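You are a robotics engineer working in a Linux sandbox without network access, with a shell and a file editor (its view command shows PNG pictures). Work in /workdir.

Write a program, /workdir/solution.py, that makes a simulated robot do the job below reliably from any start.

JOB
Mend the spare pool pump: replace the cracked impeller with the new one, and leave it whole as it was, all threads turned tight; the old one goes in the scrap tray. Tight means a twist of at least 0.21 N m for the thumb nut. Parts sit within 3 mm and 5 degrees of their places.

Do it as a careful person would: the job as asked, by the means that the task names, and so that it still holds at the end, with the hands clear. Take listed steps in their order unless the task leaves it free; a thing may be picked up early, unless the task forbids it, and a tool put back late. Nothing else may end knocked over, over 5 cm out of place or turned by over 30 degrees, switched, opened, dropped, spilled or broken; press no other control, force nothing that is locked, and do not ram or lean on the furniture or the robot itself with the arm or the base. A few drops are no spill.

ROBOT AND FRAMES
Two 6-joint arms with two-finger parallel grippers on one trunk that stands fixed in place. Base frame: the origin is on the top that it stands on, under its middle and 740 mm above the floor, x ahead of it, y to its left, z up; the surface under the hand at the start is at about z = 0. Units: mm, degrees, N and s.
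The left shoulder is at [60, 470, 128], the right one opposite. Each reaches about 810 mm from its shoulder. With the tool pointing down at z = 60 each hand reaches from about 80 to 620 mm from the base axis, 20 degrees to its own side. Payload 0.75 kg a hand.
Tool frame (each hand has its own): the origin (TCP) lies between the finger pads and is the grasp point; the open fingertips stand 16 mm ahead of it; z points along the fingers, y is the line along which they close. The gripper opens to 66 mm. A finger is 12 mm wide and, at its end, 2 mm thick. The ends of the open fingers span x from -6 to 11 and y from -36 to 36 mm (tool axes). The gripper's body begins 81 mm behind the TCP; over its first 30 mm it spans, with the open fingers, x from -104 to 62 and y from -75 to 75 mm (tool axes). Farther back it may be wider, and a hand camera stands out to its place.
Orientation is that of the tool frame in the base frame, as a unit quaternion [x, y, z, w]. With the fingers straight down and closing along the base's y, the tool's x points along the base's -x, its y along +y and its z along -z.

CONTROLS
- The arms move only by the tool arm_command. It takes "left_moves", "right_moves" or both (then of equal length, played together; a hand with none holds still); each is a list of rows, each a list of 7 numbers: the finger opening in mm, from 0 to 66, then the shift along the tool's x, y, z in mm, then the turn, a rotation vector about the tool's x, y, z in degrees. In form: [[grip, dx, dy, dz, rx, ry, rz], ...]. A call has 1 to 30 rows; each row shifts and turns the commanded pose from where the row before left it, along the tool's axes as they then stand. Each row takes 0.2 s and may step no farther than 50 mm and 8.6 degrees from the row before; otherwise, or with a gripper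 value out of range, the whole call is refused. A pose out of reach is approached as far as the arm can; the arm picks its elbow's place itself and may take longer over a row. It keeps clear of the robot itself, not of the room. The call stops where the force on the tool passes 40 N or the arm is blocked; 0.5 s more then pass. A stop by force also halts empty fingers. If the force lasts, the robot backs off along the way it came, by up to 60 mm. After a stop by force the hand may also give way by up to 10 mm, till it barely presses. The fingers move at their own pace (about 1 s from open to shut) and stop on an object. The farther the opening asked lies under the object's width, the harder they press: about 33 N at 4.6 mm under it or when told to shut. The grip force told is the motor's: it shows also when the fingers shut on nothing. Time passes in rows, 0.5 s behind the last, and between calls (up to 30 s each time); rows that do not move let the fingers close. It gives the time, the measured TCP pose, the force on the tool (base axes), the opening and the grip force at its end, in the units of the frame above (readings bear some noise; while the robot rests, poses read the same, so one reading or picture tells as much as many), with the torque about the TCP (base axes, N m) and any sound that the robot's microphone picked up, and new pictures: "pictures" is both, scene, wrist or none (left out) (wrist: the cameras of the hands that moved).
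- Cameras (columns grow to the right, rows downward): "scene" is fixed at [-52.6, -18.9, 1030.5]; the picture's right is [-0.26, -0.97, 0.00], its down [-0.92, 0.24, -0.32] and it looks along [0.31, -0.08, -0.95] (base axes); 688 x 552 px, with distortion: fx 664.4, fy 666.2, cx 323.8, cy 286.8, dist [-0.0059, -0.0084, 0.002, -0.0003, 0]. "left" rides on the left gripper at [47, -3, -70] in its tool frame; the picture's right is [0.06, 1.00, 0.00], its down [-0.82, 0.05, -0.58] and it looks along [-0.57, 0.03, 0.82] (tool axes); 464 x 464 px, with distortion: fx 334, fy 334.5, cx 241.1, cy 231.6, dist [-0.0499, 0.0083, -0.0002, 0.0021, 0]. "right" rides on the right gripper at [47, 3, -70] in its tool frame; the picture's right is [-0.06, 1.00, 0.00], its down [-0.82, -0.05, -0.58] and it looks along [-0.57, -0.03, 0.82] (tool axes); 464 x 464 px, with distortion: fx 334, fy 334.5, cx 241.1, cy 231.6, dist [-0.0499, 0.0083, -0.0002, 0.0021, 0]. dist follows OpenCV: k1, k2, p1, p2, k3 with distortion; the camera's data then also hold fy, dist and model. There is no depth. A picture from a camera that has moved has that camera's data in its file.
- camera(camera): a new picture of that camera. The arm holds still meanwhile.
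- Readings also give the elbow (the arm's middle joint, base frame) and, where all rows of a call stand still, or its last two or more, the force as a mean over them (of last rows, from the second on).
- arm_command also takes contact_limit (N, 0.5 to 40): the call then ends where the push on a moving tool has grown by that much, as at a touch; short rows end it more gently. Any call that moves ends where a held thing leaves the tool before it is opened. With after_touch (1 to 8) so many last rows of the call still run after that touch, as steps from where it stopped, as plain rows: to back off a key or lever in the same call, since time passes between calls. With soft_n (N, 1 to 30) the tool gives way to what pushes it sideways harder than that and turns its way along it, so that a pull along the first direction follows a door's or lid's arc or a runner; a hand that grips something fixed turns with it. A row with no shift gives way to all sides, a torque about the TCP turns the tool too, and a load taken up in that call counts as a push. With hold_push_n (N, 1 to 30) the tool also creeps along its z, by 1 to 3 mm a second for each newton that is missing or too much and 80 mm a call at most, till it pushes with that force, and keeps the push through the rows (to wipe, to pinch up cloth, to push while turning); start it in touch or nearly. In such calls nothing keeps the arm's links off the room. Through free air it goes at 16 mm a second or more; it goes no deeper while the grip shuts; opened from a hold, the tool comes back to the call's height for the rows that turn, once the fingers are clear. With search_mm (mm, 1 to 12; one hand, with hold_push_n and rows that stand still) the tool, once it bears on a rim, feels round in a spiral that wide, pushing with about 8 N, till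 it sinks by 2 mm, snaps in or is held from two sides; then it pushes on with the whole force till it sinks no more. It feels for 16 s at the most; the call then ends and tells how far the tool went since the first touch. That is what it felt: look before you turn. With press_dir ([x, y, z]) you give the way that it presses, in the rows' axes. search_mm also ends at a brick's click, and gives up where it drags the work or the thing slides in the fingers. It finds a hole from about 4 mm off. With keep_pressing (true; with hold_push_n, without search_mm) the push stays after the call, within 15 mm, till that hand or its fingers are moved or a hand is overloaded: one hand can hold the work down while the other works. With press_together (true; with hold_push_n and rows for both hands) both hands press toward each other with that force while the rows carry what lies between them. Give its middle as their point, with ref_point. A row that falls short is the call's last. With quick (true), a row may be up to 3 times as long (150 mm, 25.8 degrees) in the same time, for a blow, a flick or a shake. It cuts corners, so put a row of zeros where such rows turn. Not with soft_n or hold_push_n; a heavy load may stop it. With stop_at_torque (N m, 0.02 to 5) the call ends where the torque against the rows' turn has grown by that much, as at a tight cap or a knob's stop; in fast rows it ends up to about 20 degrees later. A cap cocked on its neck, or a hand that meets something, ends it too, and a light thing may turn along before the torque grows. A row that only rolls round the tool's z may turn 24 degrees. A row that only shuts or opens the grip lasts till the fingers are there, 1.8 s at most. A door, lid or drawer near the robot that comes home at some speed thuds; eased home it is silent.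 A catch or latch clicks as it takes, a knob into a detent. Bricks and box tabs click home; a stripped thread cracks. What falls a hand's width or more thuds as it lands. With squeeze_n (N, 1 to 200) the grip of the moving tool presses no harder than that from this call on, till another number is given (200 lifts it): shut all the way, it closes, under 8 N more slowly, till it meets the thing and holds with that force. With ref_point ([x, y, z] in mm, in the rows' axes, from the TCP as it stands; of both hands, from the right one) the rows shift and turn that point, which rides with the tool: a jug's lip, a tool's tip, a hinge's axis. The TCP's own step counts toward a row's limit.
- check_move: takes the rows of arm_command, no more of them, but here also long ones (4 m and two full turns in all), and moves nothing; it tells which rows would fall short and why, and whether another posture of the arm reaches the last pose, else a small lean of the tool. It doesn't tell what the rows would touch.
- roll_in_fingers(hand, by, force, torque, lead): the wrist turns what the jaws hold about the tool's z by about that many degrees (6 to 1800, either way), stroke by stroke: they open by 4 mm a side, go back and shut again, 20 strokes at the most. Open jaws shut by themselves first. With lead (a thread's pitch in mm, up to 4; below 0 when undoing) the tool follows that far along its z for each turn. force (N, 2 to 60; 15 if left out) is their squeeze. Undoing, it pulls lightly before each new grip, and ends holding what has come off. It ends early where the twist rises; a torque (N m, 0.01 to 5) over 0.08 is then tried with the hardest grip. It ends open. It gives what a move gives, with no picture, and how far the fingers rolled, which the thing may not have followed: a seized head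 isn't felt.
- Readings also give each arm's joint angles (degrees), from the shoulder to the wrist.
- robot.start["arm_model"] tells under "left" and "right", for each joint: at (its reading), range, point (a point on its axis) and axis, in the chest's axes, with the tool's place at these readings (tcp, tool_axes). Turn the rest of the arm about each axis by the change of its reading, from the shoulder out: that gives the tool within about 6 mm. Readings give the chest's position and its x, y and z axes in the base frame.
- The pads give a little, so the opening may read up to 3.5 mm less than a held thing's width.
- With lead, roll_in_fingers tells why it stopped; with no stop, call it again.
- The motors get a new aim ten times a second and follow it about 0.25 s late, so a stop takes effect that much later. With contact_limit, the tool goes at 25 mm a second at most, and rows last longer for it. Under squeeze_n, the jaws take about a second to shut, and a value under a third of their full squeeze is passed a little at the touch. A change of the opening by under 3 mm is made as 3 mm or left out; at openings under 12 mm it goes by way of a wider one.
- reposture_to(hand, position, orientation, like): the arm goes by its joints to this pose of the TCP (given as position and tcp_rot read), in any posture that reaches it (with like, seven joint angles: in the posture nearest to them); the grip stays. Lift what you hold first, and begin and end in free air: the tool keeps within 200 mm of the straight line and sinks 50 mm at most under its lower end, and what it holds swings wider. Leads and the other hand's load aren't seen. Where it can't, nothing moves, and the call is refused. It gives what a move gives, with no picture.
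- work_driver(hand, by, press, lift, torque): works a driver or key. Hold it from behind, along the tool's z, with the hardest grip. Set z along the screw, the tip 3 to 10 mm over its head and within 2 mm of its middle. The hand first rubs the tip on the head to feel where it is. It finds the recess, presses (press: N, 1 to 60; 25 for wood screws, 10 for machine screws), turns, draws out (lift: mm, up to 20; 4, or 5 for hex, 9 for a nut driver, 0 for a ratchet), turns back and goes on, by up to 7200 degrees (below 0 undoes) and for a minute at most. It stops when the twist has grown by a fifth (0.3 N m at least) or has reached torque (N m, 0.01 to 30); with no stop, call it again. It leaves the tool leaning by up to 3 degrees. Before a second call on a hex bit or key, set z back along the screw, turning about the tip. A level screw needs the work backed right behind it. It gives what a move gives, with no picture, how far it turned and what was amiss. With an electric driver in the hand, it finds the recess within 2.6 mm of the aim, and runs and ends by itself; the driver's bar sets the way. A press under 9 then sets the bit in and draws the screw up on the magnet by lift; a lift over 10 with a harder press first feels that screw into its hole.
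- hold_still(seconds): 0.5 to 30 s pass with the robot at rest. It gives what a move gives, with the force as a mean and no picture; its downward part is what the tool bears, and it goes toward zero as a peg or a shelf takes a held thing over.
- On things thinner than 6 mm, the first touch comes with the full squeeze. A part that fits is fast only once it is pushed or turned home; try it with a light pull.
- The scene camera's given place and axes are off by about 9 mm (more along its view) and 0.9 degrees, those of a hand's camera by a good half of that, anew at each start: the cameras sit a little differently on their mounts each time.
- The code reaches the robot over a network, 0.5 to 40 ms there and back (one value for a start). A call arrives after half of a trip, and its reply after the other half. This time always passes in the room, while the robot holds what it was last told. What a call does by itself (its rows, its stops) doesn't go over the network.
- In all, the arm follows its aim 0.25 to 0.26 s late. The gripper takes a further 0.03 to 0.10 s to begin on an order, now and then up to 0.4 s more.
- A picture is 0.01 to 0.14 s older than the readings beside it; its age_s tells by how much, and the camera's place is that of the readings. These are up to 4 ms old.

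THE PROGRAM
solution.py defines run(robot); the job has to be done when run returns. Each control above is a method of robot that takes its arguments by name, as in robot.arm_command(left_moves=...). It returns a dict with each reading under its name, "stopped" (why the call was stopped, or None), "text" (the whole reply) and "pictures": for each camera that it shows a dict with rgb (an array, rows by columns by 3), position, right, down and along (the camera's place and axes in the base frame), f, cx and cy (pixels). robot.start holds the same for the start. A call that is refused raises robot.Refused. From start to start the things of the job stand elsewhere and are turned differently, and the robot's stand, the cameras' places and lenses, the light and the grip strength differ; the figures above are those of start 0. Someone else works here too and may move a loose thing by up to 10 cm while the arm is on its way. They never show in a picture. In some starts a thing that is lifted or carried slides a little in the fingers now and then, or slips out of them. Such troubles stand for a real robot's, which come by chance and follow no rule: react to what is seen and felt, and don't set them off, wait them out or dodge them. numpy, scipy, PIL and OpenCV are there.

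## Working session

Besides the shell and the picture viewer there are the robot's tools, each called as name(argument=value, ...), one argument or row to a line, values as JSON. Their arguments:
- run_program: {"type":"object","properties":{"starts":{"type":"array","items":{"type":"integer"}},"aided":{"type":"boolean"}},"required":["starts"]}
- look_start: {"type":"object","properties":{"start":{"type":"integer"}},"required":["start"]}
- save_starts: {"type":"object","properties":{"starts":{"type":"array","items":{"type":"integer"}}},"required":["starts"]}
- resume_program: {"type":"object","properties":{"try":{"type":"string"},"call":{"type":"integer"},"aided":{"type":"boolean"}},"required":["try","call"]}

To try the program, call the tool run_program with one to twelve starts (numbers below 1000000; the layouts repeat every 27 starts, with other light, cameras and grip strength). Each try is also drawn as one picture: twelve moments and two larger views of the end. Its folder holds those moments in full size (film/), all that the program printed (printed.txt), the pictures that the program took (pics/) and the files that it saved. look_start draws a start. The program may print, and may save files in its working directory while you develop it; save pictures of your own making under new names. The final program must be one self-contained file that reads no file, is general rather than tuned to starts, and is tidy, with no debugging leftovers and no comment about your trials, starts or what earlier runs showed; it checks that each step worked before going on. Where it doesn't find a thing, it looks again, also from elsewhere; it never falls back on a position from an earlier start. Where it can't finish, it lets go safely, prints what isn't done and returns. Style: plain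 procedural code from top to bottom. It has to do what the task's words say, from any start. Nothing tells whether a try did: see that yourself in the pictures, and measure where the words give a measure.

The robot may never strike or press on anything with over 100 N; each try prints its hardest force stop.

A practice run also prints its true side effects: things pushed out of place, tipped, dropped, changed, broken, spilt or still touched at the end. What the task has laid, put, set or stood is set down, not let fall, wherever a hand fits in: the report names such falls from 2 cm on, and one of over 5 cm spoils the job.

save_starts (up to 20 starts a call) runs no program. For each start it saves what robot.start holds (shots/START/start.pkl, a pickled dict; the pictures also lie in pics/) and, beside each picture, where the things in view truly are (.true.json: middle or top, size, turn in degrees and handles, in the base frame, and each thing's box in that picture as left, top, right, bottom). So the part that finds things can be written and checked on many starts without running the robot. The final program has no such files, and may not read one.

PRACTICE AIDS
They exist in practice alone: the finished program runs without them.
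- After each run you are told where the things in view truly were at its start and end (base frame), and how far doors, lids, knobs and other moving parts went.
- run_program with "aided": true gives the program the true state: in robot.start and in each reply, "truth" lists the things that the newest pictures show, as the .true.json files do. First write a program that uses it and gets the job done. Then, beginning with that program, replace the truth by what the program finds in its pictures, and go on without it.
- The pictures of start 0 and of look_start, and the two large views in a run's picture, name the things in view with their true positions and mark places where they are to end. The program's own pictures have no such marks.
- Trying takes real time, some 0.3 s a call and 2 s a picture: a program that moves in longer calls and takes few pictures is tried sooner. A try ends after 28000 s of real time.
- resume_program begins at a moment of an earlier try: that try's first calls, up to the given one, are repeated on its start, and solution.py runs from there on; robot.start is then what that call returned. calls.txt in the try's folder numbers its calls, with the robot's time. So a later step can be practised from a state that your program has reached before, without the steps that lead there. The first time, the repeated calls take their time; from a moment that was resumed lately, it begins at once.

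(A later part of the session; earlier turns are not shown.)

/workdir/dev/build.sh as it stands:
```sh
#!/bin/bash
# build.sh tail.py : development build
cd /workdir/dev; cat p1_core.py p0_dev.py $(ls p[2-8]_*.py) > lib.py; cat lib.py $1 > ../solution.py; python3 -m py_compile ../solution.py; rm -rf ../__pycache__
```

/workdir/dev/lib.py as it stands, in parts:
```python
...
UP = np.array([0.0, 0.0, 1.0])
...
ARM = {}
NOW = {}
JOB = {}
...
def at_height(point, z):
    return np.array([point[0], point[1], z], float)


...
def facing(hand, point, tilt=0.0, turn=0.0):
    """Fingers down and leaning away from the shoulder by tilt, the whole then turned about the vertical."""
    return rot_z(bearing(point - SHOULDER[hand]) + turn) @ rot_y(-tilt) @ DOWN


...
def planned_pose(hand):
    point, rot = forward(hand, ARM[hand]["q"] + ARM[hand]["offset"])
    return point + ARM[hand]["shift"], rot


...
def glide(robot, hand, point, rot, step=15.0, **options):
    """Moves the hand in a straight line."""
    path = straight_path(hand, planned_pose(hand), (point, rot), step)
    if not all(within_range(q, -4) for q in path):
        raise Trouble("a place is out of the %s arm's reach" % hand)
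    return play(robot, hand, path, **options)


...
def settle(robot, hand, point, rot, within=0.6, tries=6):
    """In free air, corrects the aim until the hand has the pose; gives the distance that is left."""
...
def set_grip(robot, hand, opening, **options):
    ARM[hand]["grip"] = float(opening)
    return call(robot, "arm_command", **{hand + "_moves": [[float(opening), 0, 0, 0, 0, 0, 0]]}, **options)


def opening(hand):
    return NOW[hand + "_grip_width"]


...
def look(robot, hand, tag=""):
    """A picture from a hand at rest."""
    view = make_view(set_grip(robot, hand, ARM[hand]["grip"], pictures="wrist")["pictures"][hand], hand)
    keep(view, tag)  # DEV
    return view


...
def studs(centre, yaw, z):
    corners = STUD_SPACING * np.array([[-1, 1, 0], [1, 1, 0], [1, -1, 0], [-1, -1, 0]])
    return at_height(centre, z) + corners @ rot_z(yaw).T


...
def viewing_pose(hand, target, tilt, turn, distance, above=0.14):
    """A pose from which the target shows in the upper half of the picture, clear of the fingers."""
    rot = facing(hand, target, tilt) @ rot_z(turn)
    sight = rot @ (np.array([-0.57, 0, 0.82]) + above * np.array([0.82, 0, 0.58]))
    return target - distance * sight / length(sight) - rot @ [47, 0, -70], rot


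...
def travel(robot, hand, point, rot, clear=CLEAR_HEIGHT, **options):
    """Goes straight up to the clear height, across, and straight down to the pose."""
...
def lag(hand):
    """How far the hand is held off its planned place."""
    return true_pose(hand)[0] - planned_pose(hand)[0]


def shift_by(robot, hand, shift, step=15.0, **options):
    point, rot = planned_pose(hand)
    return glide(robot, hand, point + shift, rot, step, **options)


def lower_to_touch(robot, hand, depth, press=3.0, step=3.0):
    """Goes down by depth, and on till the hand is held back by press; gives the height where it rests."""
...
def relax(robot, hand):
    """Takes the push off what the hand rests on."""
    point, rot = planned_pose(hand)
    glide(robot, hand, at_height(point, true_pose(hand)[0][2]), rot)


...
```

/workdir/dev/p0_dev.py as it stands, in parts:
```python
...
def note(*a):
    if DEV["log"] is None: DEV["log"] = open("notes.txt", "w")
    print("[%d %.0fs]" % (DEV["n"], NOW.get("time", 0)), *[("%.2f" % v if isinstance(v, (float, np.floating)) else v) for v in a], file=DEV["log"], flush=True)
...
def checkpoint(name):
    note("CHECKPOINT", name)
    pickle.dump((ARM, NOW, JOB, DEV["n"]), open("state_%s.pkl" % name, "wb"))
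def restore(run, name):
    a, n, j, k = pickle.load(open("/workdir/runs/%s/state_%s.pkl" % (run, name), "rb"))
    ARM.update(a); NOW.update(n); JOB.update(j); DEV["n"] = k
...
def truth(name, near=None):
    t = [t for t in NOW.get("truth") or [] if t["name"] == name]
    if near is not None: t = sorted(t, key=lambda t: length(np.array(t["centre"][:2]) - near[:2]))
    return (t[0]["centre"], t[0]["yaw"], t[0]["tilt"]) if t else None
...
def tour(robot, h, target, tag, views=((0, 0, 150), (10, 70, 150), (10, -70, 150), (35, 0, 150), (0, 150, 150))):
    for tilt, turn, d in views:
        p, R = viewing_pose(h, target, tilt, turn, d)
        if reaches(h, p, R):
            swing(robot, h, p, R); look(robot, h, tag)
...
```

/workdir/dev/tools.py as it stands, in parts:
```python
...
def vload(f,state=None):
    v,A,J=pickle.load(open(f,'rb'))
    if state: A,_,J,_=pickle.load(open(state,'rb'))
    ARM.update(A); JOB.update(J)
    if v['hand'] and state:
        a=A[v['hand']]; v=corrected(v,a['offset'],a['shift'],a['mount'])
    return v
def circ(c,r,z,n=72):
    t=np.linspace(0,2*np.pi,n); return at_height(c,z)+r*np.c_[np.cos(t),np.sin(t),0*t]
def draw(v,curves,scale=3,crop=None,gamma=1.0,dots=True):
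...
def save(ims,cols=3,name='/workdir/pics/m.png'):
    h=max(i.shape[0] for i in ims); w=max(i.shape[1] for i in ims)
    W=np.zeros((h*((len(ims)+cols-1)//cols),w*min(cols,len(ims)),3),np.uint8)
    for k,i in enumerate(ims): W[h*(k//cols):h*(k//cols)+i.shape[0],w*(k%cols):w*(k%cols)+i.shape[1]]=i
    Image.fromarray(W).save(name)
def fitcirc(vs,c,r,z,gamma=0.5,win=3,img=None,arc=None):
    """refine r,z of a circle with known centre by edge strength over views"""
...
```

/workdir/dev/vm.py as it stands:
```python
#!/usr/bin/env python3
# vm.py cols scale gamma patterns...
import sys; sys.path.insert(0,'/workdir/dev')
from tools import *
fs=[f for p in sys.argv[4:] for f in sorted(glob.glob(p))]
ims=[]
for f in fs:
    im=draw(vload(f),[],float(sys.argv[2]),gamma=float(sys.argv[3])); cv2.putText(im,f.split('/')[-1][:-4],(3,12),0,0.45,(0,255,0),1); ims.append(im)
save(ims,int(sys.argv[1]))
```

View /workdir/pics/m.png

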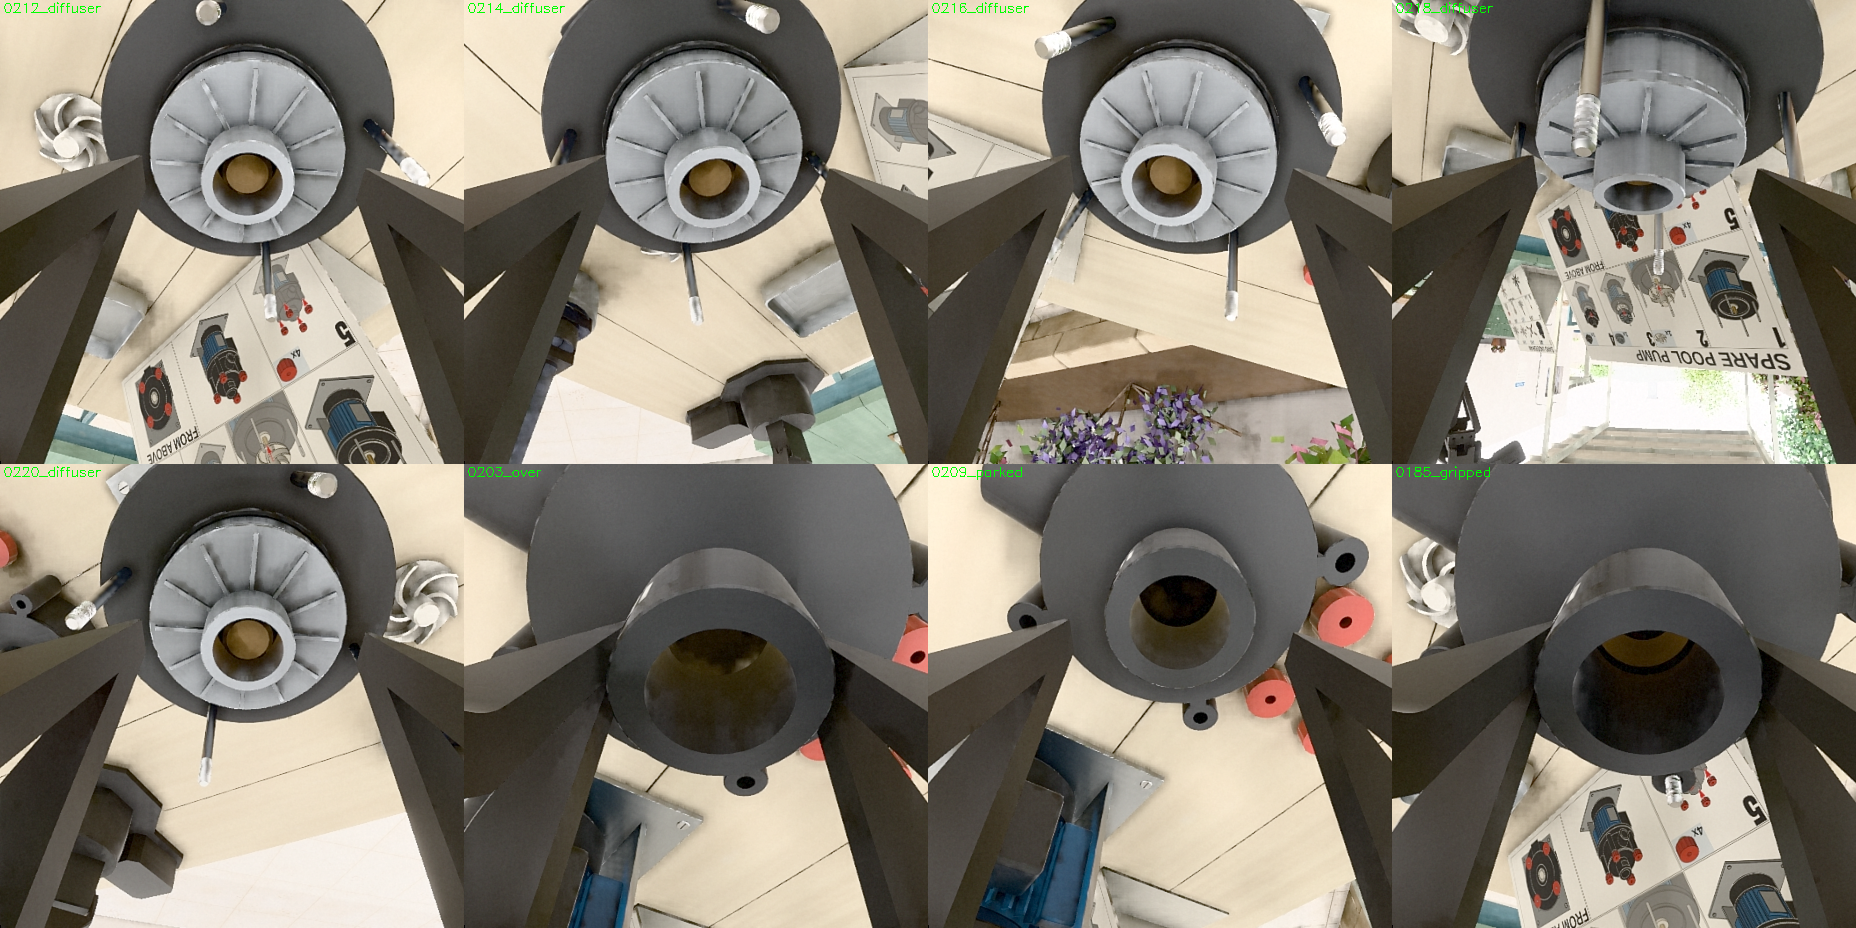

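```bash
cd /workdir; python3 - <<'E'
import sys; sys.path.insert(0,'dev')
from tools import *
fs=sorted(glob.glob('runs/015_start0/views/*diffuser*'))
vs=[vload(f) for f in fs]; c=JOB['pump']; print(c,JOB['yaw'])
res=[]
for r,z in ((19,184),(13,184),(46,167),(48,141)):
    res.append(fitcirc(vs,c,r,z,win=4)); print(res[-1])
cur=[circ(c,r,z,48) for _,r,z in res]+[circ(c,46,138,48)]+[np.concatenate([circ(s,3,205,12) for s in studs(c,JOB['yaw'],205)])]
save([draw(vs[i],cur,3,(40,0,440,330),0.6) for i in (0,3)]+[draw(vs[i],[],3,(40,0,440,330),0.5) for i in (2,3)],2)
E
```

```text
[281.12 112.16   0.  ] 1.2705953588255672
[  6.96  15.   184.2 ]
[  7.06  14.8  184.2 ]
[  6.16  46.2  163.4 ]
[  4.1  46.6 143.2]
```

View /workdir/pics/m.png

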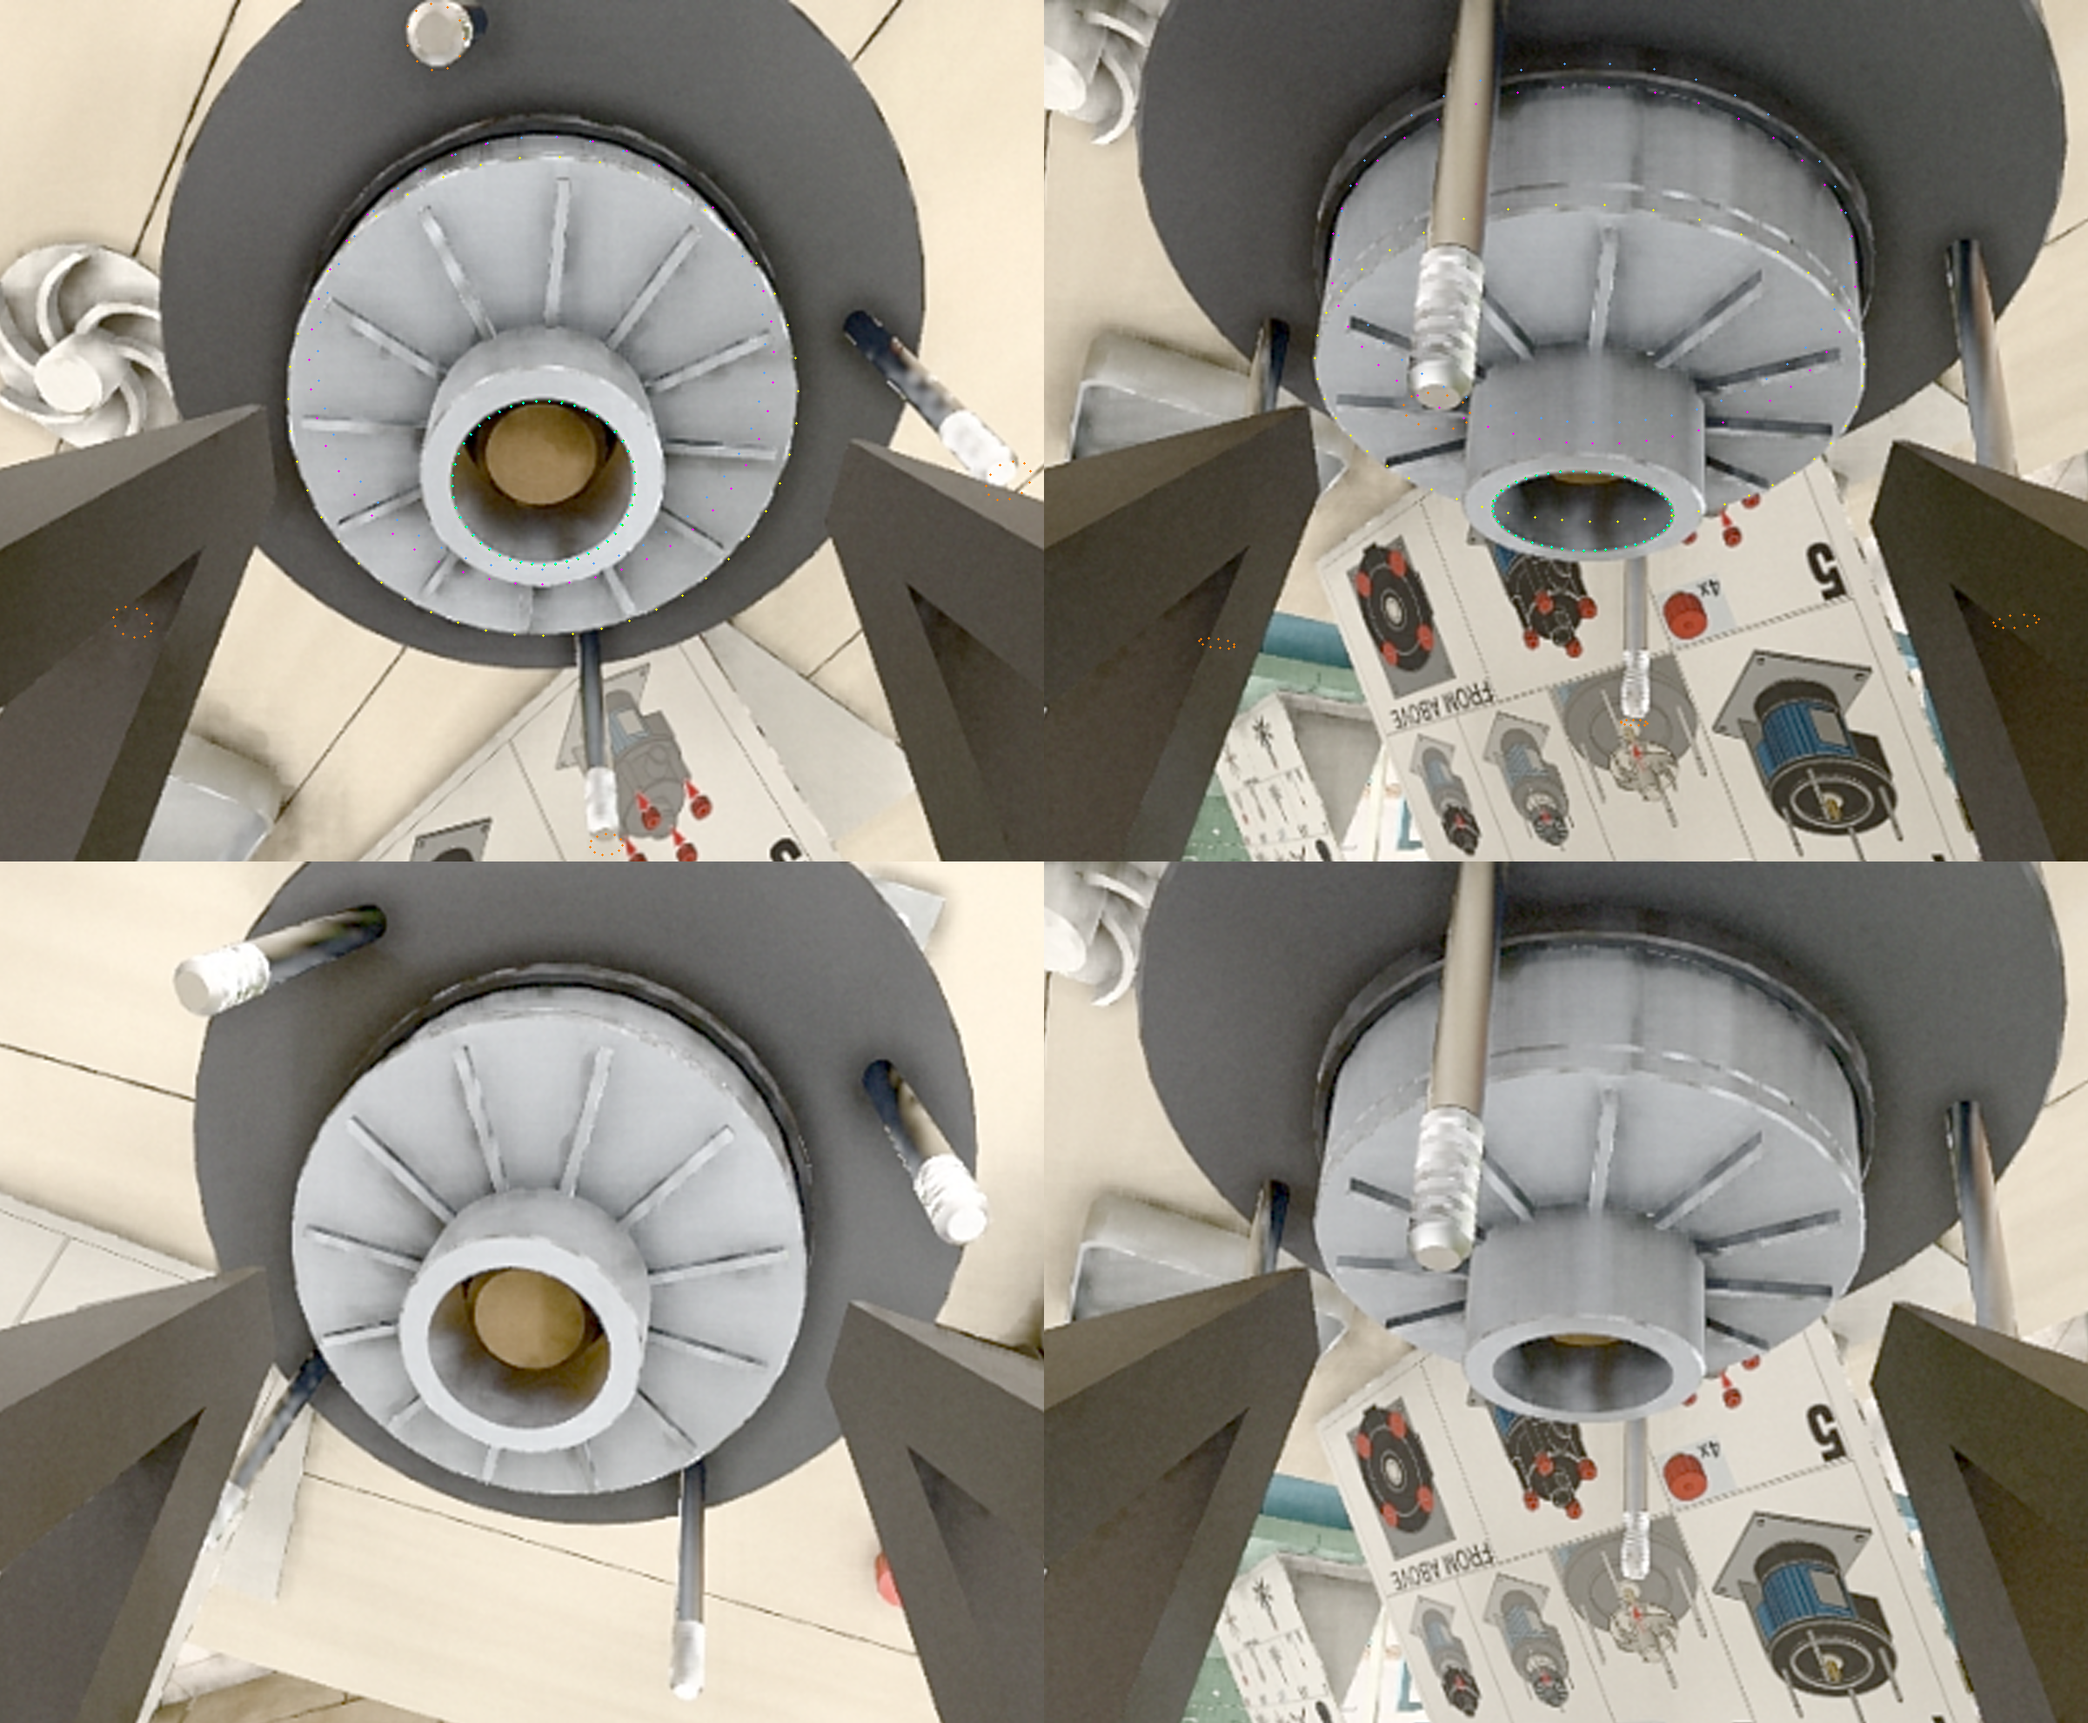

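```bash
cd /workdir/dev; cat > t6.py <<'E'
def run(robot):
    restore('015_start0','housingoff'); NOW.update(robot.start)
    h='left'; c=JOB['pump']
    R=facing(h,c,0); p=at_height(c,184)-R@[3.5,0,0]
    ARM[h]['grip']=54
    travel(robot,h,p+UP*40,R); glide(robot,h,p,R,8); settle(robot,h,p,R,0.8,3); look(robot,h,'around')
    set_grip(robot,h,0); look(robot,h,'gripped'); note(opening(h),lag(h))
    for i in range(5):
        shift_by(robot,h,UP*(4 if i<2 else 24),6); look(robot,h,'lift'); note(opening(h),lag(h),NOW[h+'_ft_force'],truth('pump diffuser'),truth('cracked impeller'))
    spot=np.array([425.,210,46])
    p,R=planned_pose(h)
    travel(robot,h,spot+UP*10,R,clear=p[2]); look(robot,h,'over'); note(truth('pump diffuser'))
    z=lower_to_touch(robot,h,12); relax(robot,h)
    set_grip(robot,h,54); note('set',z); JOB['diffuser']=planned_pose(h)
    shift_by(robot,h,UP*40,10); look(robot,h,'parked'); note(truth('pump diffuser'))
    travel(robot,h,*viewing_pose(h,at_height(c,180),0,0,150))
    tour(robot,h,at_height(c,165),'impeller')
    R=facing(h,c,0); p=at_height(c,173)-R@[3.5,0,0]
    ARM[h]['grip']=40
    travel(robot,h,p+UP*50,R); glide(robot,h,p+UP*10,R,8); look(robot,h,'above')
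    checkpoint('diffuseroff')
E
./build.sh t6.py
```

```text
(no output)
```

resume_program(
  try="runs/015_start0",
  call=220,
  aided=true,
)

```text
start 0: the program ran to its end; ended at 606 s after 39 calls; force stops 0; side effects: none; picture: runs/016_start0/film.png
truly, at the start (base frame, mm): new impeller middle [168.0, -18.0, 16.0], turned -116.0 degrees; pump diffuser middle [277.0, 106.0, 161.0], turned -90.0 degrees; pump housing middle [264.0, 106.0, 181.0], turned -90.0 degrees; thumb nut middle [232.0, 152.0, 202.0], turned -90.0 degrees; thumb nut middle [323.0, 152.0, 202.0], turned -90.0 degrees; thumb nut middle [232.0, 61.0, 202.0], turned -90.0 degrees; thumb nut middle [323.0, 61.0, 202.0], turned -90.0 degrees; cracked impeller middle [277.0, 106.0, 158.0], turned -90.0 degrees; spare scrap top [257.0, -244.0, 4.0], turned -90.0 degrees; scrap tray middle [257.0, -244.0, 15.0], turned -90.0 degrees; leaflet middle [478.0, -194.0, 133.0], turned -95.0 degrees
truly, at the end (base frame, mm): new impeller middle [168.0, -18.0, 16.0], turned -116.0 degrees; pump diffuser middle [422.0, 205.0, 23.0], turned -90.0 degrees; pump housing middle [276.0, 326.0, 43.0], turned -90.0 degrees; thumb nut middle [442.0, 353.0, 10.0], turned -61.0 degrees; cracked impeller middle [277.0, 106.0, 158.0], turned -90.0 degrees; spare scrap top [257.0, -244.0, 4.0], turned -90.0 degrees; leaflet middle [478.0, -194.0, 133.0], turned -95.0 degrees; scrap tray middle [257.0, -244.0, 15.0], turned -90.0 degrees
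```

```bash
cd /workdir; cat runs/016_start0/notes.txt | cut -c1-200; python3 dev/vm.py 4 1 0.8 'runs/016_start0/views/*impeller*' 'runs/016_start0/views/*above*' 'runs/016_start0/views/*parked*' 'runs/016_start0/views/*gripped*'
```

```text
[222 549s] settle 0 [ 0.37 -0.62  0.94] [-0.3  -0.04  0.4 ] [ 0.02  0.11 -0.07 -0.1   0.3  -0.12]
[223 550s] settle 1 [-0.23  0.9  -0.51] [ 0.23  0.23 -0.22] [ 0.05  0.09 -0.08 -0.12  0.2  -0.  ]
[224 551s] settle 2 [-0.2   0.27 -1.35] [ 0.27 -0.19 -0.23] [-0.01  0.07 -0.15 -0.    0.25  0.02]
[227 554s] 38.90 [-0.41  0.42 -0.04]
[229 555s] 38.90 [-0.75  0.46 -0.46] [0.7, -0.5, -5.2] ([277.0, 107.0, 164.0], -90.0, 0) ([277.0, 106.0, 158.0], -90.0, 0)
[231 557s] 38.90 [-1.12  0.63  0.04] [1.0, -1.0, -4.7] ([276.0, 107.0, 169.0], -90.0, 0) ([277.0, 106.0, 158.0], -90.0, 0)
[233 559s] 38.90 [-0.58  0.84  1.87] [-0.7, 2.7, -4.9] ([277.0, 107.0, 195.0], -90.0, 0) ([277.0, 106.0, 158.0], -90.0, 0)
[235 561s] 38.90 [-0.32  0.25 -0.24] [-5.3, 8.3, -6.0] ([277.0, 107.0, 217.0], -90.0, 0) ([277.0, 106.0, 158.0], -90.0, 0)
[237 564s] 38.90 [-0.63  0.18 -0.52] [-4.9, 9.0, -6.4] ([277.0, 107.0, 241.0], -90.0, 0) ([277.0, 106.0, 158.0], -90.0, 0)
[239 568s] ([421.0, 205.0, 32.0], -90.0, 0)
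[240 569s] lower [425.26 210.24  45.12] [0.26 0.24 1.12] [2.4, -3.0, 5.9]
[241 570s] lower [425.33 210.14  44.89] [0.33 0.14 3.39] [2.5, -1.2, 8.3]
[243 572s] set 44.89
[245 574s] ([422.0, 205.0, 23.0], -90.0, 0)
[259 606s] CHECKPOINT diffuseroff
```

View /workdir/pics/m.png

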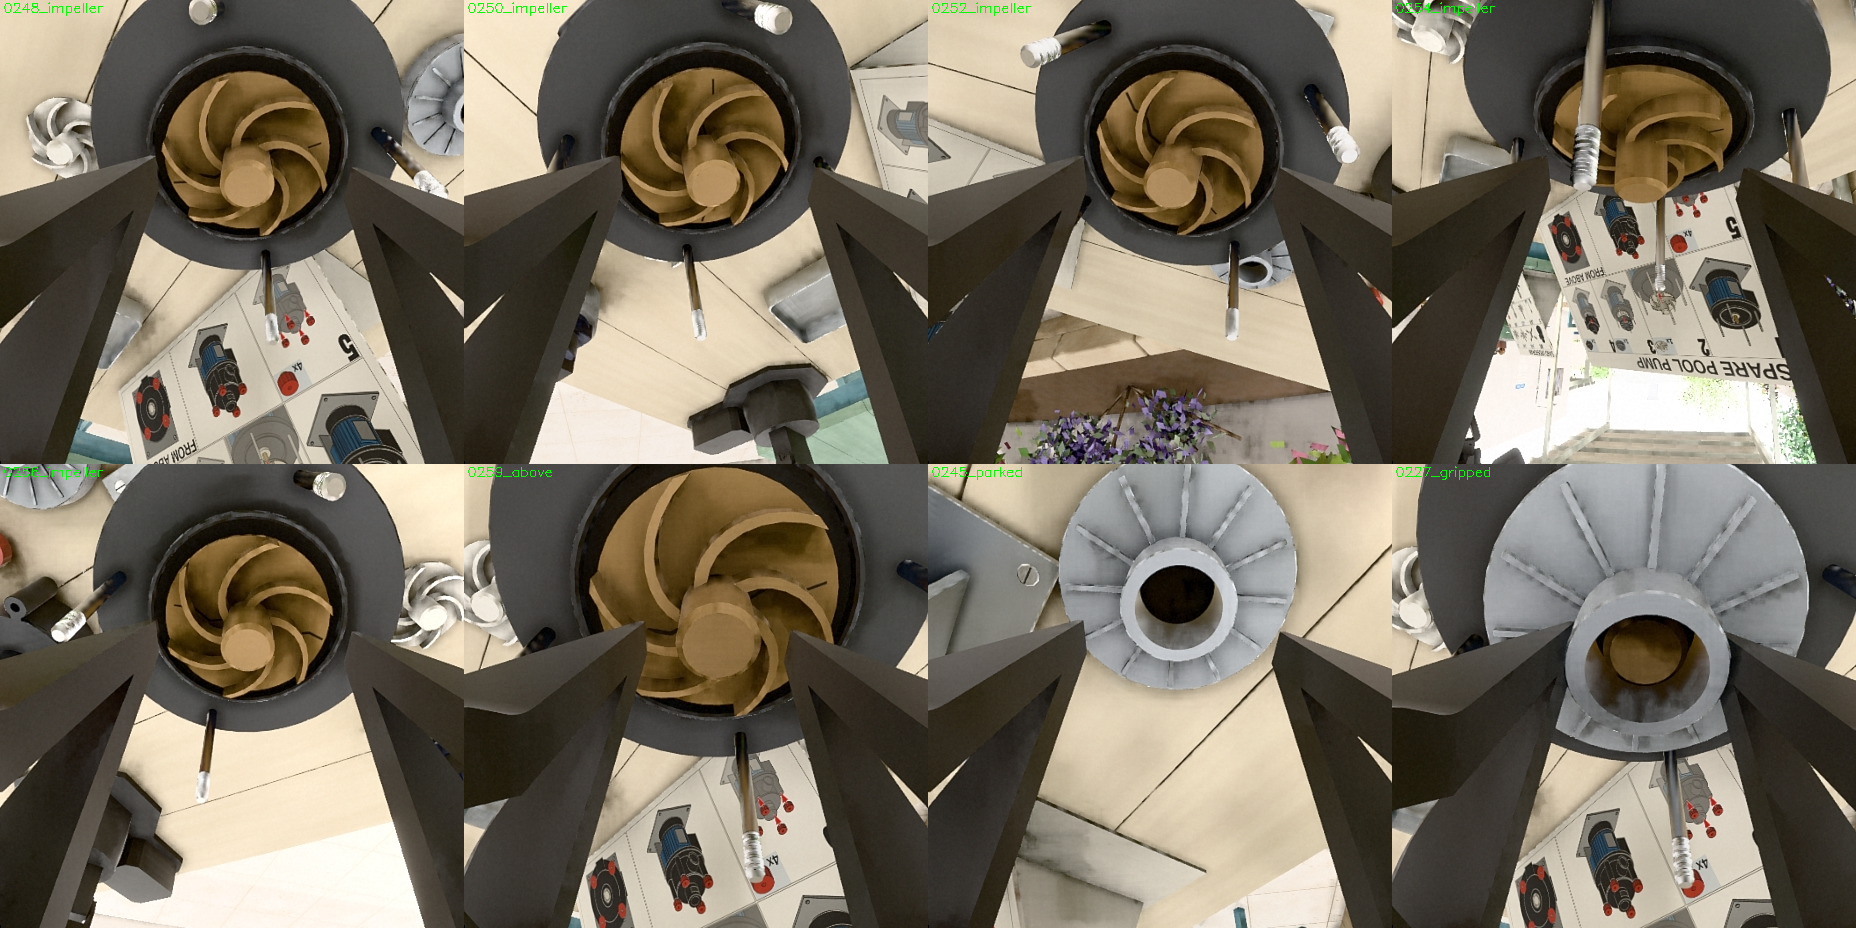

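```bash
cd /workdir; python3 - <<'E'
import sys; sys.path.insert(0,'dev')
from tools import *
fs=sorted(glob.glob('runs/016_start0/views/*impeller*'))+glob.glob('runs/016_start0/views/*above*')
vs=[vload(f) for f in fs]; c=JOB['pump']; print(c,JOB['yaw'])
res=[]
for r,z in ((11,173),(40,145),(50,142),(46,142)):
    res.append(fitcirc(vs,c,r,z,win=2.6)); print(res[-1])
cur=[circ(c,r,z,48) for _,r,z in res]+[circ(c,12,156,48)]
save([draw(vs[i],cur,3,(60,0,420,300),0.6) for i in (5,3)]+[draw(vs[i],[],3,(60,0,420,300),0.7) for i in (5,3)],2)
E
```

```text
[281.12 112.16   0.  ] 1.2705953588255672
[  5.09  11.6  171.  ]
[  6.9  40.4 144.6]
[  5.31  47.4  140.8 ]
[  5.41  46.6  142.6 ]
```

View /workdir/pics/m.png

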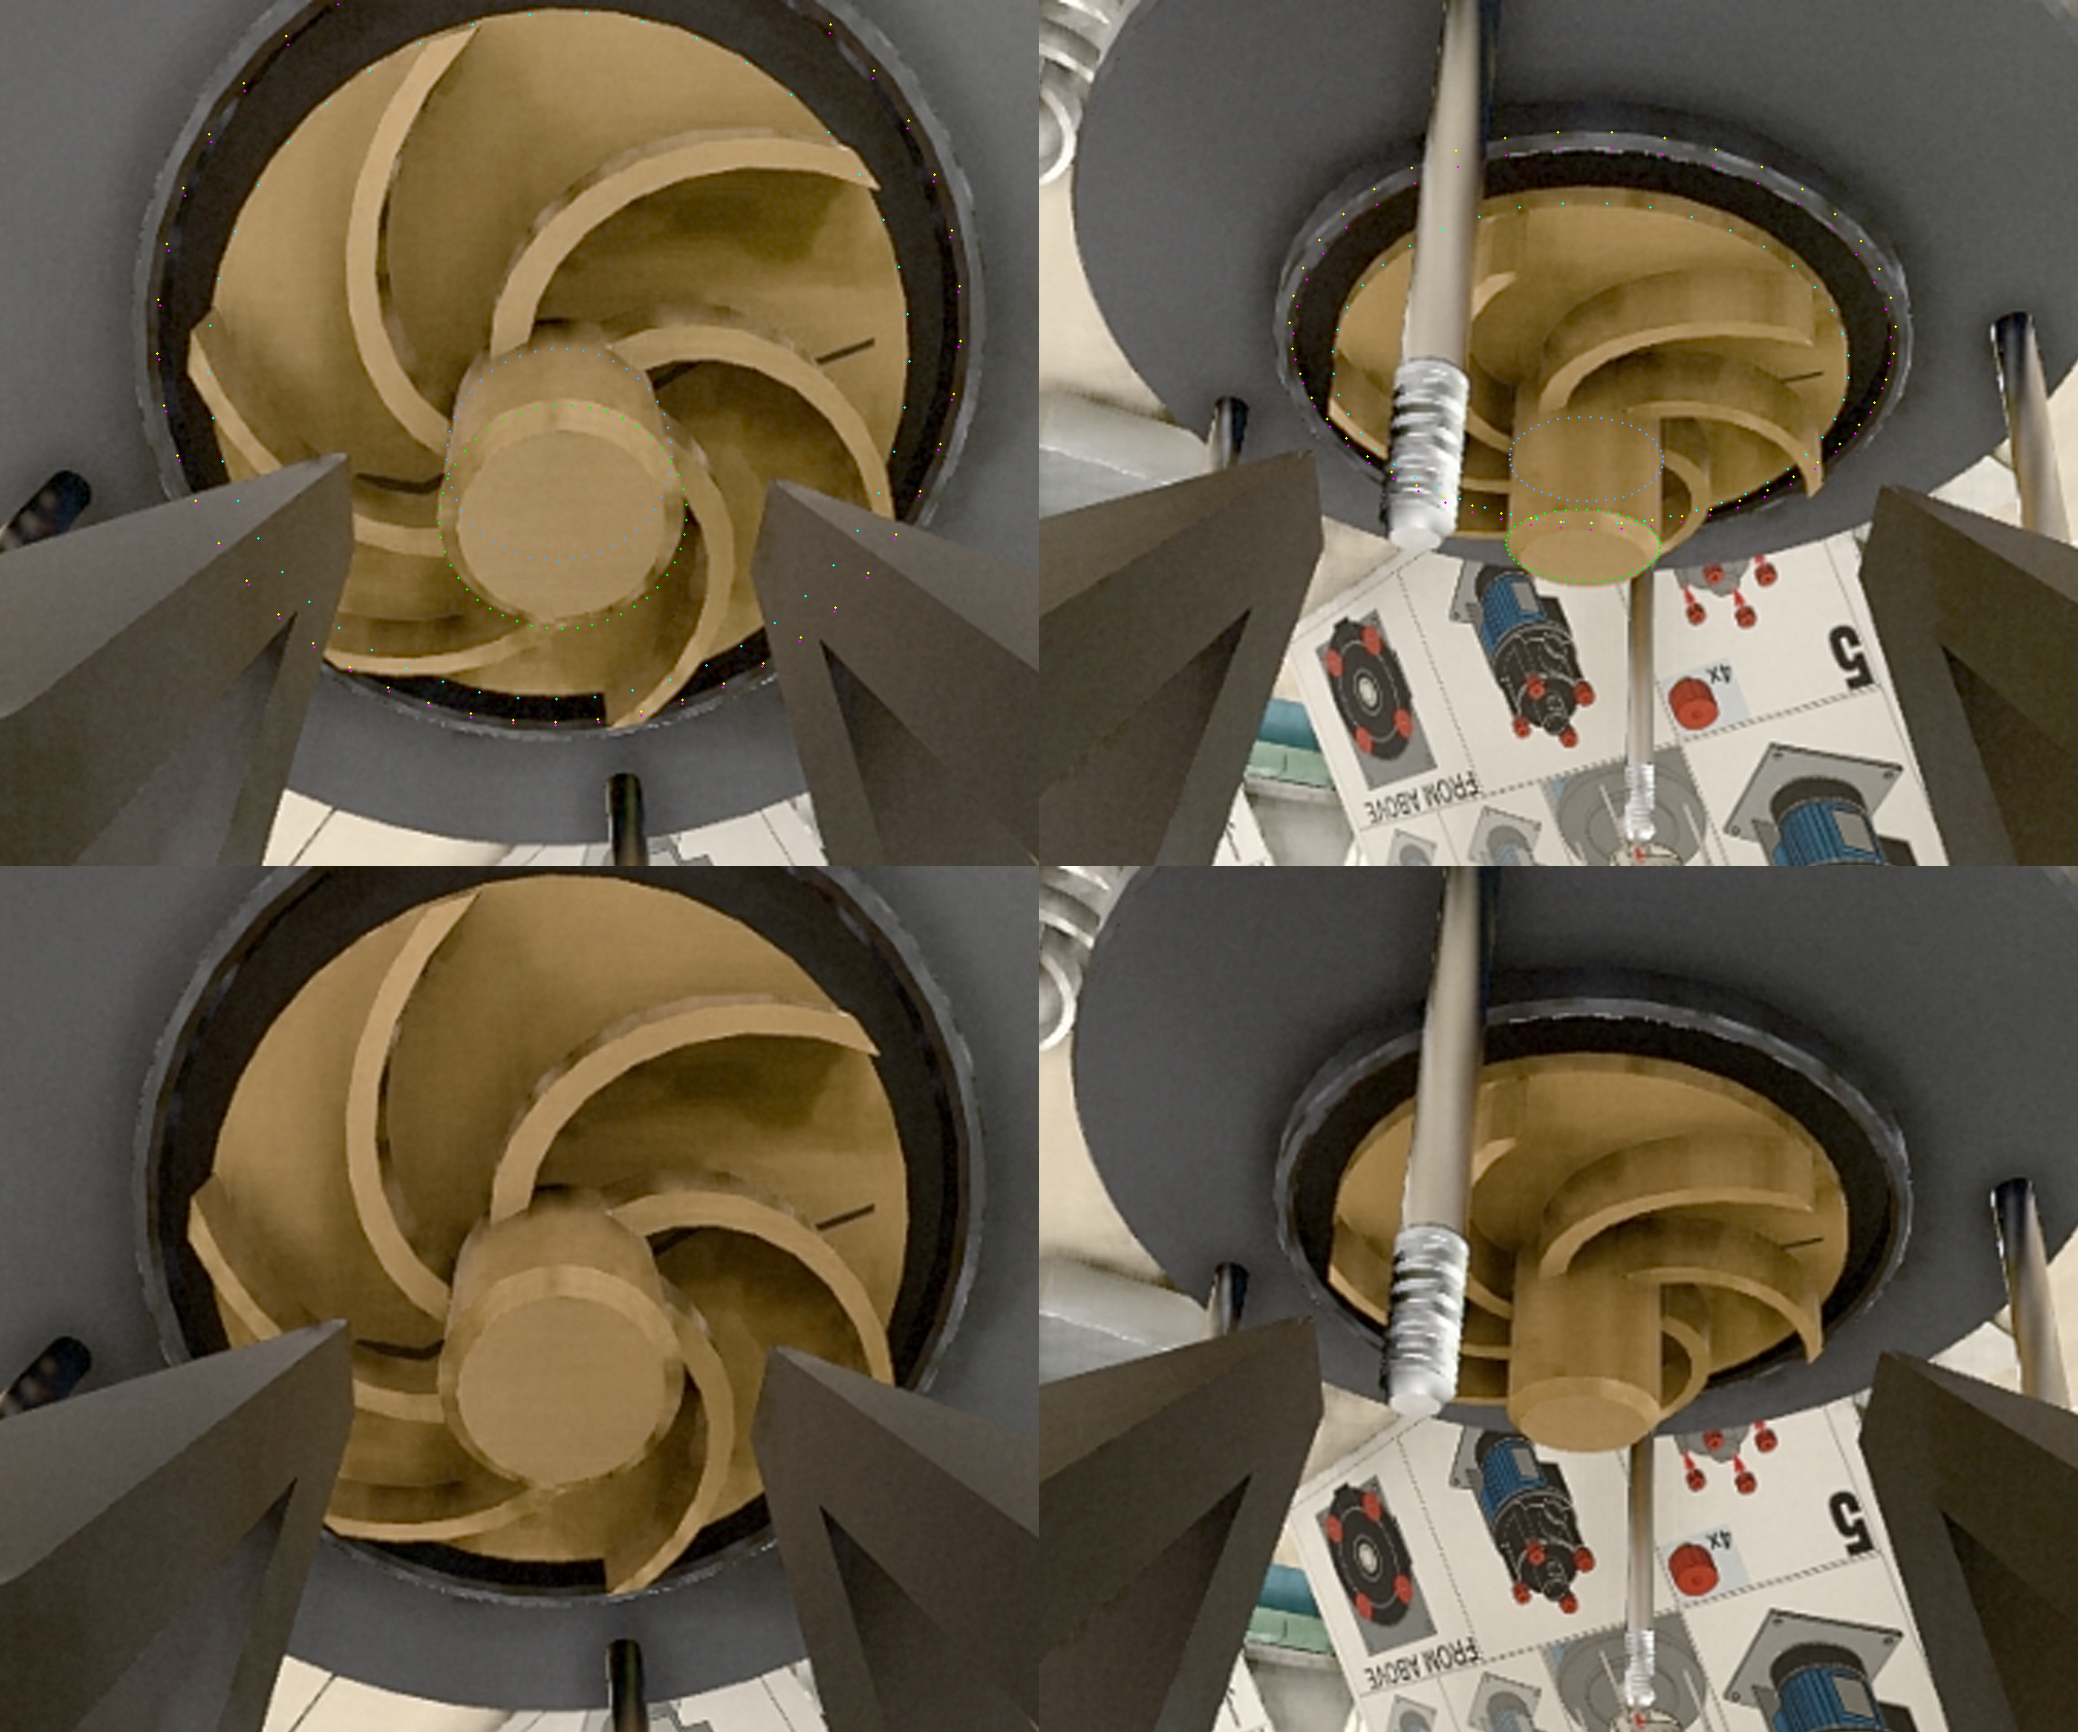

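```bash
cd /workdir/dev; cat > t7.py <<'E'
def run(robot):
    restore('016_start0','diffuseroff'); NOW.update(robot.start)
    h='left'; c=JOB['pump']
    R=facing(h,c,0); p=at_height(c,174)-R@[3.5,0,0]
    glide(robot,h,p,R,8); settle(robot,h,p,R,0.8,3)
    set_grip(robot,h,0); look(robot,h,'gripped'); note(opening(h),lag(h))
    for i in range(12):
        shift_by(robot,h,UP*2.5,6); look(robot,h,'lift'); note(opening(h),lag(h),NOW[h+'_ft_force'],truth('cracked impeller'))
        if lag(h)[2]<-8: checkpoint('stuck'); return
    shift_by(robot,h,UP*50,10)
    spot=np.array([190.,225,32])
    p,R=planned_pose(h)
    travel(robot,h,spot+UP*10,R,clear=p[2]); look(robot,h,'over'); note(truth('cracked impeller'))
    z=lower_to_touch(robot,h,12); relax(robot,h)
    set_grip(robot,h,44); note('set',z); JOB['old']=planned_pose(h)
    shift_by(robot,h,UP*40,10); look(robot,h,'parked'); note(truth('cracked impeller'))
    travel(robot,h,*viewing_pose(h,at_height(c,180),0,0,150))
    tour(robot,h,at_height(c,160),'shaft')
    R=facing(h,c,0); p=at_height(c,173)-R@[3.5,0,0]
    travel(robot,h,p+UP*50,R); glide(robot,h,p+UP*10,R,8); look(robot,h,'above')
    checkpoint('bare')
E
./build.sh t7.py
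```

```text
(no output)
```

resume_program(
  try="runs/016_start0",
  call=259,
  aided=true,
)

```text
start 0: the program ran to its end; ended at 670 s after 49 calls; force stops 1, the hardest at 50 N; side effects: none; picture: runs/017_start0/film.png
truly, at the start (base frame, mm): new impeller middle [168.0, -18.0, 16.0], turned -116.0 degrees; pump diffuser middle [277.0, 106.0, 161.0], turned -90.0 degrees; pump housing middle [264.0, 106.0, 181.0], turned -90.0 degrees; thumb nut middle [232.0, 152.0, 202.0], turned -90.0 degrees; thumb nut middle [323.0, 152.0, 202.0], turned -90.0 degrees; thumb nut middle [232.0, 61.0, 202.0], turned -90.0 degrees; thumb nut middle [323.0, 61.0, 202.0], turned -90.0 degrees; cracked impeller middle [277.0, 106.0, 158.0], turned -90.0 degrees; spare scrap top [257.0, -244.0, 4.0], turned -90.0 degrees; scrap tray middle [257.0, -244.0, 15.0], turned -90.0 degrees; leaflet middle [478.0, -194.0, 133.0], turned -95.0 degrees
truly, at the end (base frame, mm): new impeller middle [168.0, -18.0, 16.0], turned -116.0 degrees; pump diffuser middle [422.0, 205.0, 23.0], turned -90.0 degrees; pump housing middle [276.0, 326.0, 43.0], turned -90.0 degrees; thumb nut middle [442.0, 353.0, 10.0], turned -61.0 degrees; cracked impeller middle [198.0, 204.0, 19.0], turned -93.0 degrees; spare scrap top [257.0, -244.0, 4.0], turned -90.0 degrees; leaflet middle [478.0, -194.0, 133.0], turned -95.0 degrees; scrap tray middle [257.0, -244.0, 15.0], turned -90.0 degrees
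```

```bash
cd /workdir; cat runs/017_start0/notes.txt | cut -c1-200; python3 dev/vm.py 4 1 0.8 'runs/017_start0/views/*shaft*' 'runs/017_start0/views/*above*' 'runs/017_start0/views/*parked*' 'runs/017_start0/views/*gripped*'
```

```text
[260 607s] settle 0 [-0.3   0.13 -0.11] [-0.04 -0.03  0.18] [-0.03  0.13 -0.26  0.    0.33 -0.13]
[262 609s] 22.00 [ 0.09  0.1  -0.3 ]
[264 610s] 22.00 [ 0.1   0.01 -2.69] [-3.1, 4.1, -11.8] ([277.0, 106.0, 158.0], -90.0, 0)
[266 612s] 22.00 [ 0.12 -0.   -5.16] [-3.2, 5.3, -19.4] ([277.0, 106.0, 158.0], -90.0, 0)
[268 613s] 22.00 [-0.23  0.16 -1.37] [1.2, -0.7, -4.6] ([277.0, 106.0, 164.0], -90.0, 0)
[270 615s] 22.00 [-0.21  0.15 -0.78] [0.7, -0.3, -4.6] ([277.0, 106.0, 167.0], -90.0, 0)
[272 616s] 22.00 [ 0.   -0.16 -1.29] [1.9, -0.2, -7.2] ([277.0, 106.0, 169.0], -90.0, 0)
[274 618s] 22.00 [-0.28  0.12 -0.71] [-0.2, 0.1, -5.7] ([277.0, 106.0, 172.0], -90.0, 0)
[276 619s] 22.00 [-0.35 -0.21 -0.4 ] [0.7, 0.1, -4.8] ([277.0, 106.0, 175.0], -90.0, 0)
[278 621s] 22.00 [-0.14 -0.32 -0.5 ] [0.6, 0.9, -4.9] ([277.0, 106.0, 177.0], -90.0, 0)
[280 622s] 22.00 [-0.22 -0.34 -0.4 ] [0.5, -0.8, -5.3] ([277.0, 106.0, 180.0], -90.0, 0)
[282 624s] 22.00 [-0.69 -0.27  0.7 ] [0.9, -0.4, -4.3] ([277.0, 106.0, 183.0], -90.0, 0)
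[284 625s] 22.00 [-0.48 -0.28  0.3 ] [0.5, 0.9, -4.9] ([277.0, 106.0, 186.0], -90.0, 0)
[286 627s] 22.00 [-0.67 -0.31  0.68] [-0.7, 0.8, -4.3] ([277.0, 106.0, 189.0], -90.0, 0)
[288 632s] STOPPED arm_command stopped in row 13 (left hand): the force on the tool passed its limit at 50 N (the readings are from after the stop); the commanded pose is now the measured one
[289 633s] TEXT arm_command stops so far: 1, the hardest at 50 N
[289 633s] ([201.0, 196.0, 70.0], -90.0, 8)
[290 634s] TEXT arm_command stops so far: 1, the hardest at 50 N
[290 634s] lower [206.32 194.3   83.91] [ 2.99 -5.4  10.14] [0.0, 1.2, 10.8]
[291 635s] TEXT arm_command stops so far: 1, the hardest at 50 N
[292 636s] TEXT arm_command stops so far: 1, the hardest at 50 N
[292 636s] set 83.91
[293 638s] TEXT arm_command stops so far: 1, the hardest at 50 N
[294 638s] TEXT arm_command stops so far: 1, the hardest at 50 N
[294 638s] ([198.0, 204.0, 19.0], -93.0, 4)
[295 641s] TEXT arm_command stops so far: 1, the hardest at 50 N
[296 641s] TEXT arm_command stops so far: 1, the hardest at 50 N
[297 642s] TEXT arm_command stops so far: 1, the hardest at 50 N
[298 645s] TEXT arm_command stops so far: 1, the hardest at 50 N
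[299 646s] TEXT arm_command stops so far: 1, the hardest at 50 N
[300 651s] TEXT arm_command stops so far: 1, the hardest at 50 N
[301 652s] TEXT arm_command stops so far: 1, the hardest at 50 N
[302 654s] TEXT arm_command stops so far: 1, the hardest at 50 N
[303 655s] TEXT arm_command stops so far: 1, the hardest at 50 N
[304 661s] TEXT arm_command stops so far: 1, the hardest at 50 N
[305 662s] TEXT arm_command stops so far: 1, the hardest at 50 N
[306 668s] TEXT arm_command stops so far: 1, the hardest at 50 N
[307 669s] TEXT arm_command stops so far: 1, the hardest at 50 N
[308 670s] TEXT arm_command stops so far: 1, the hardest at 50 N
[308 670s] CHECKPOINT bare
```

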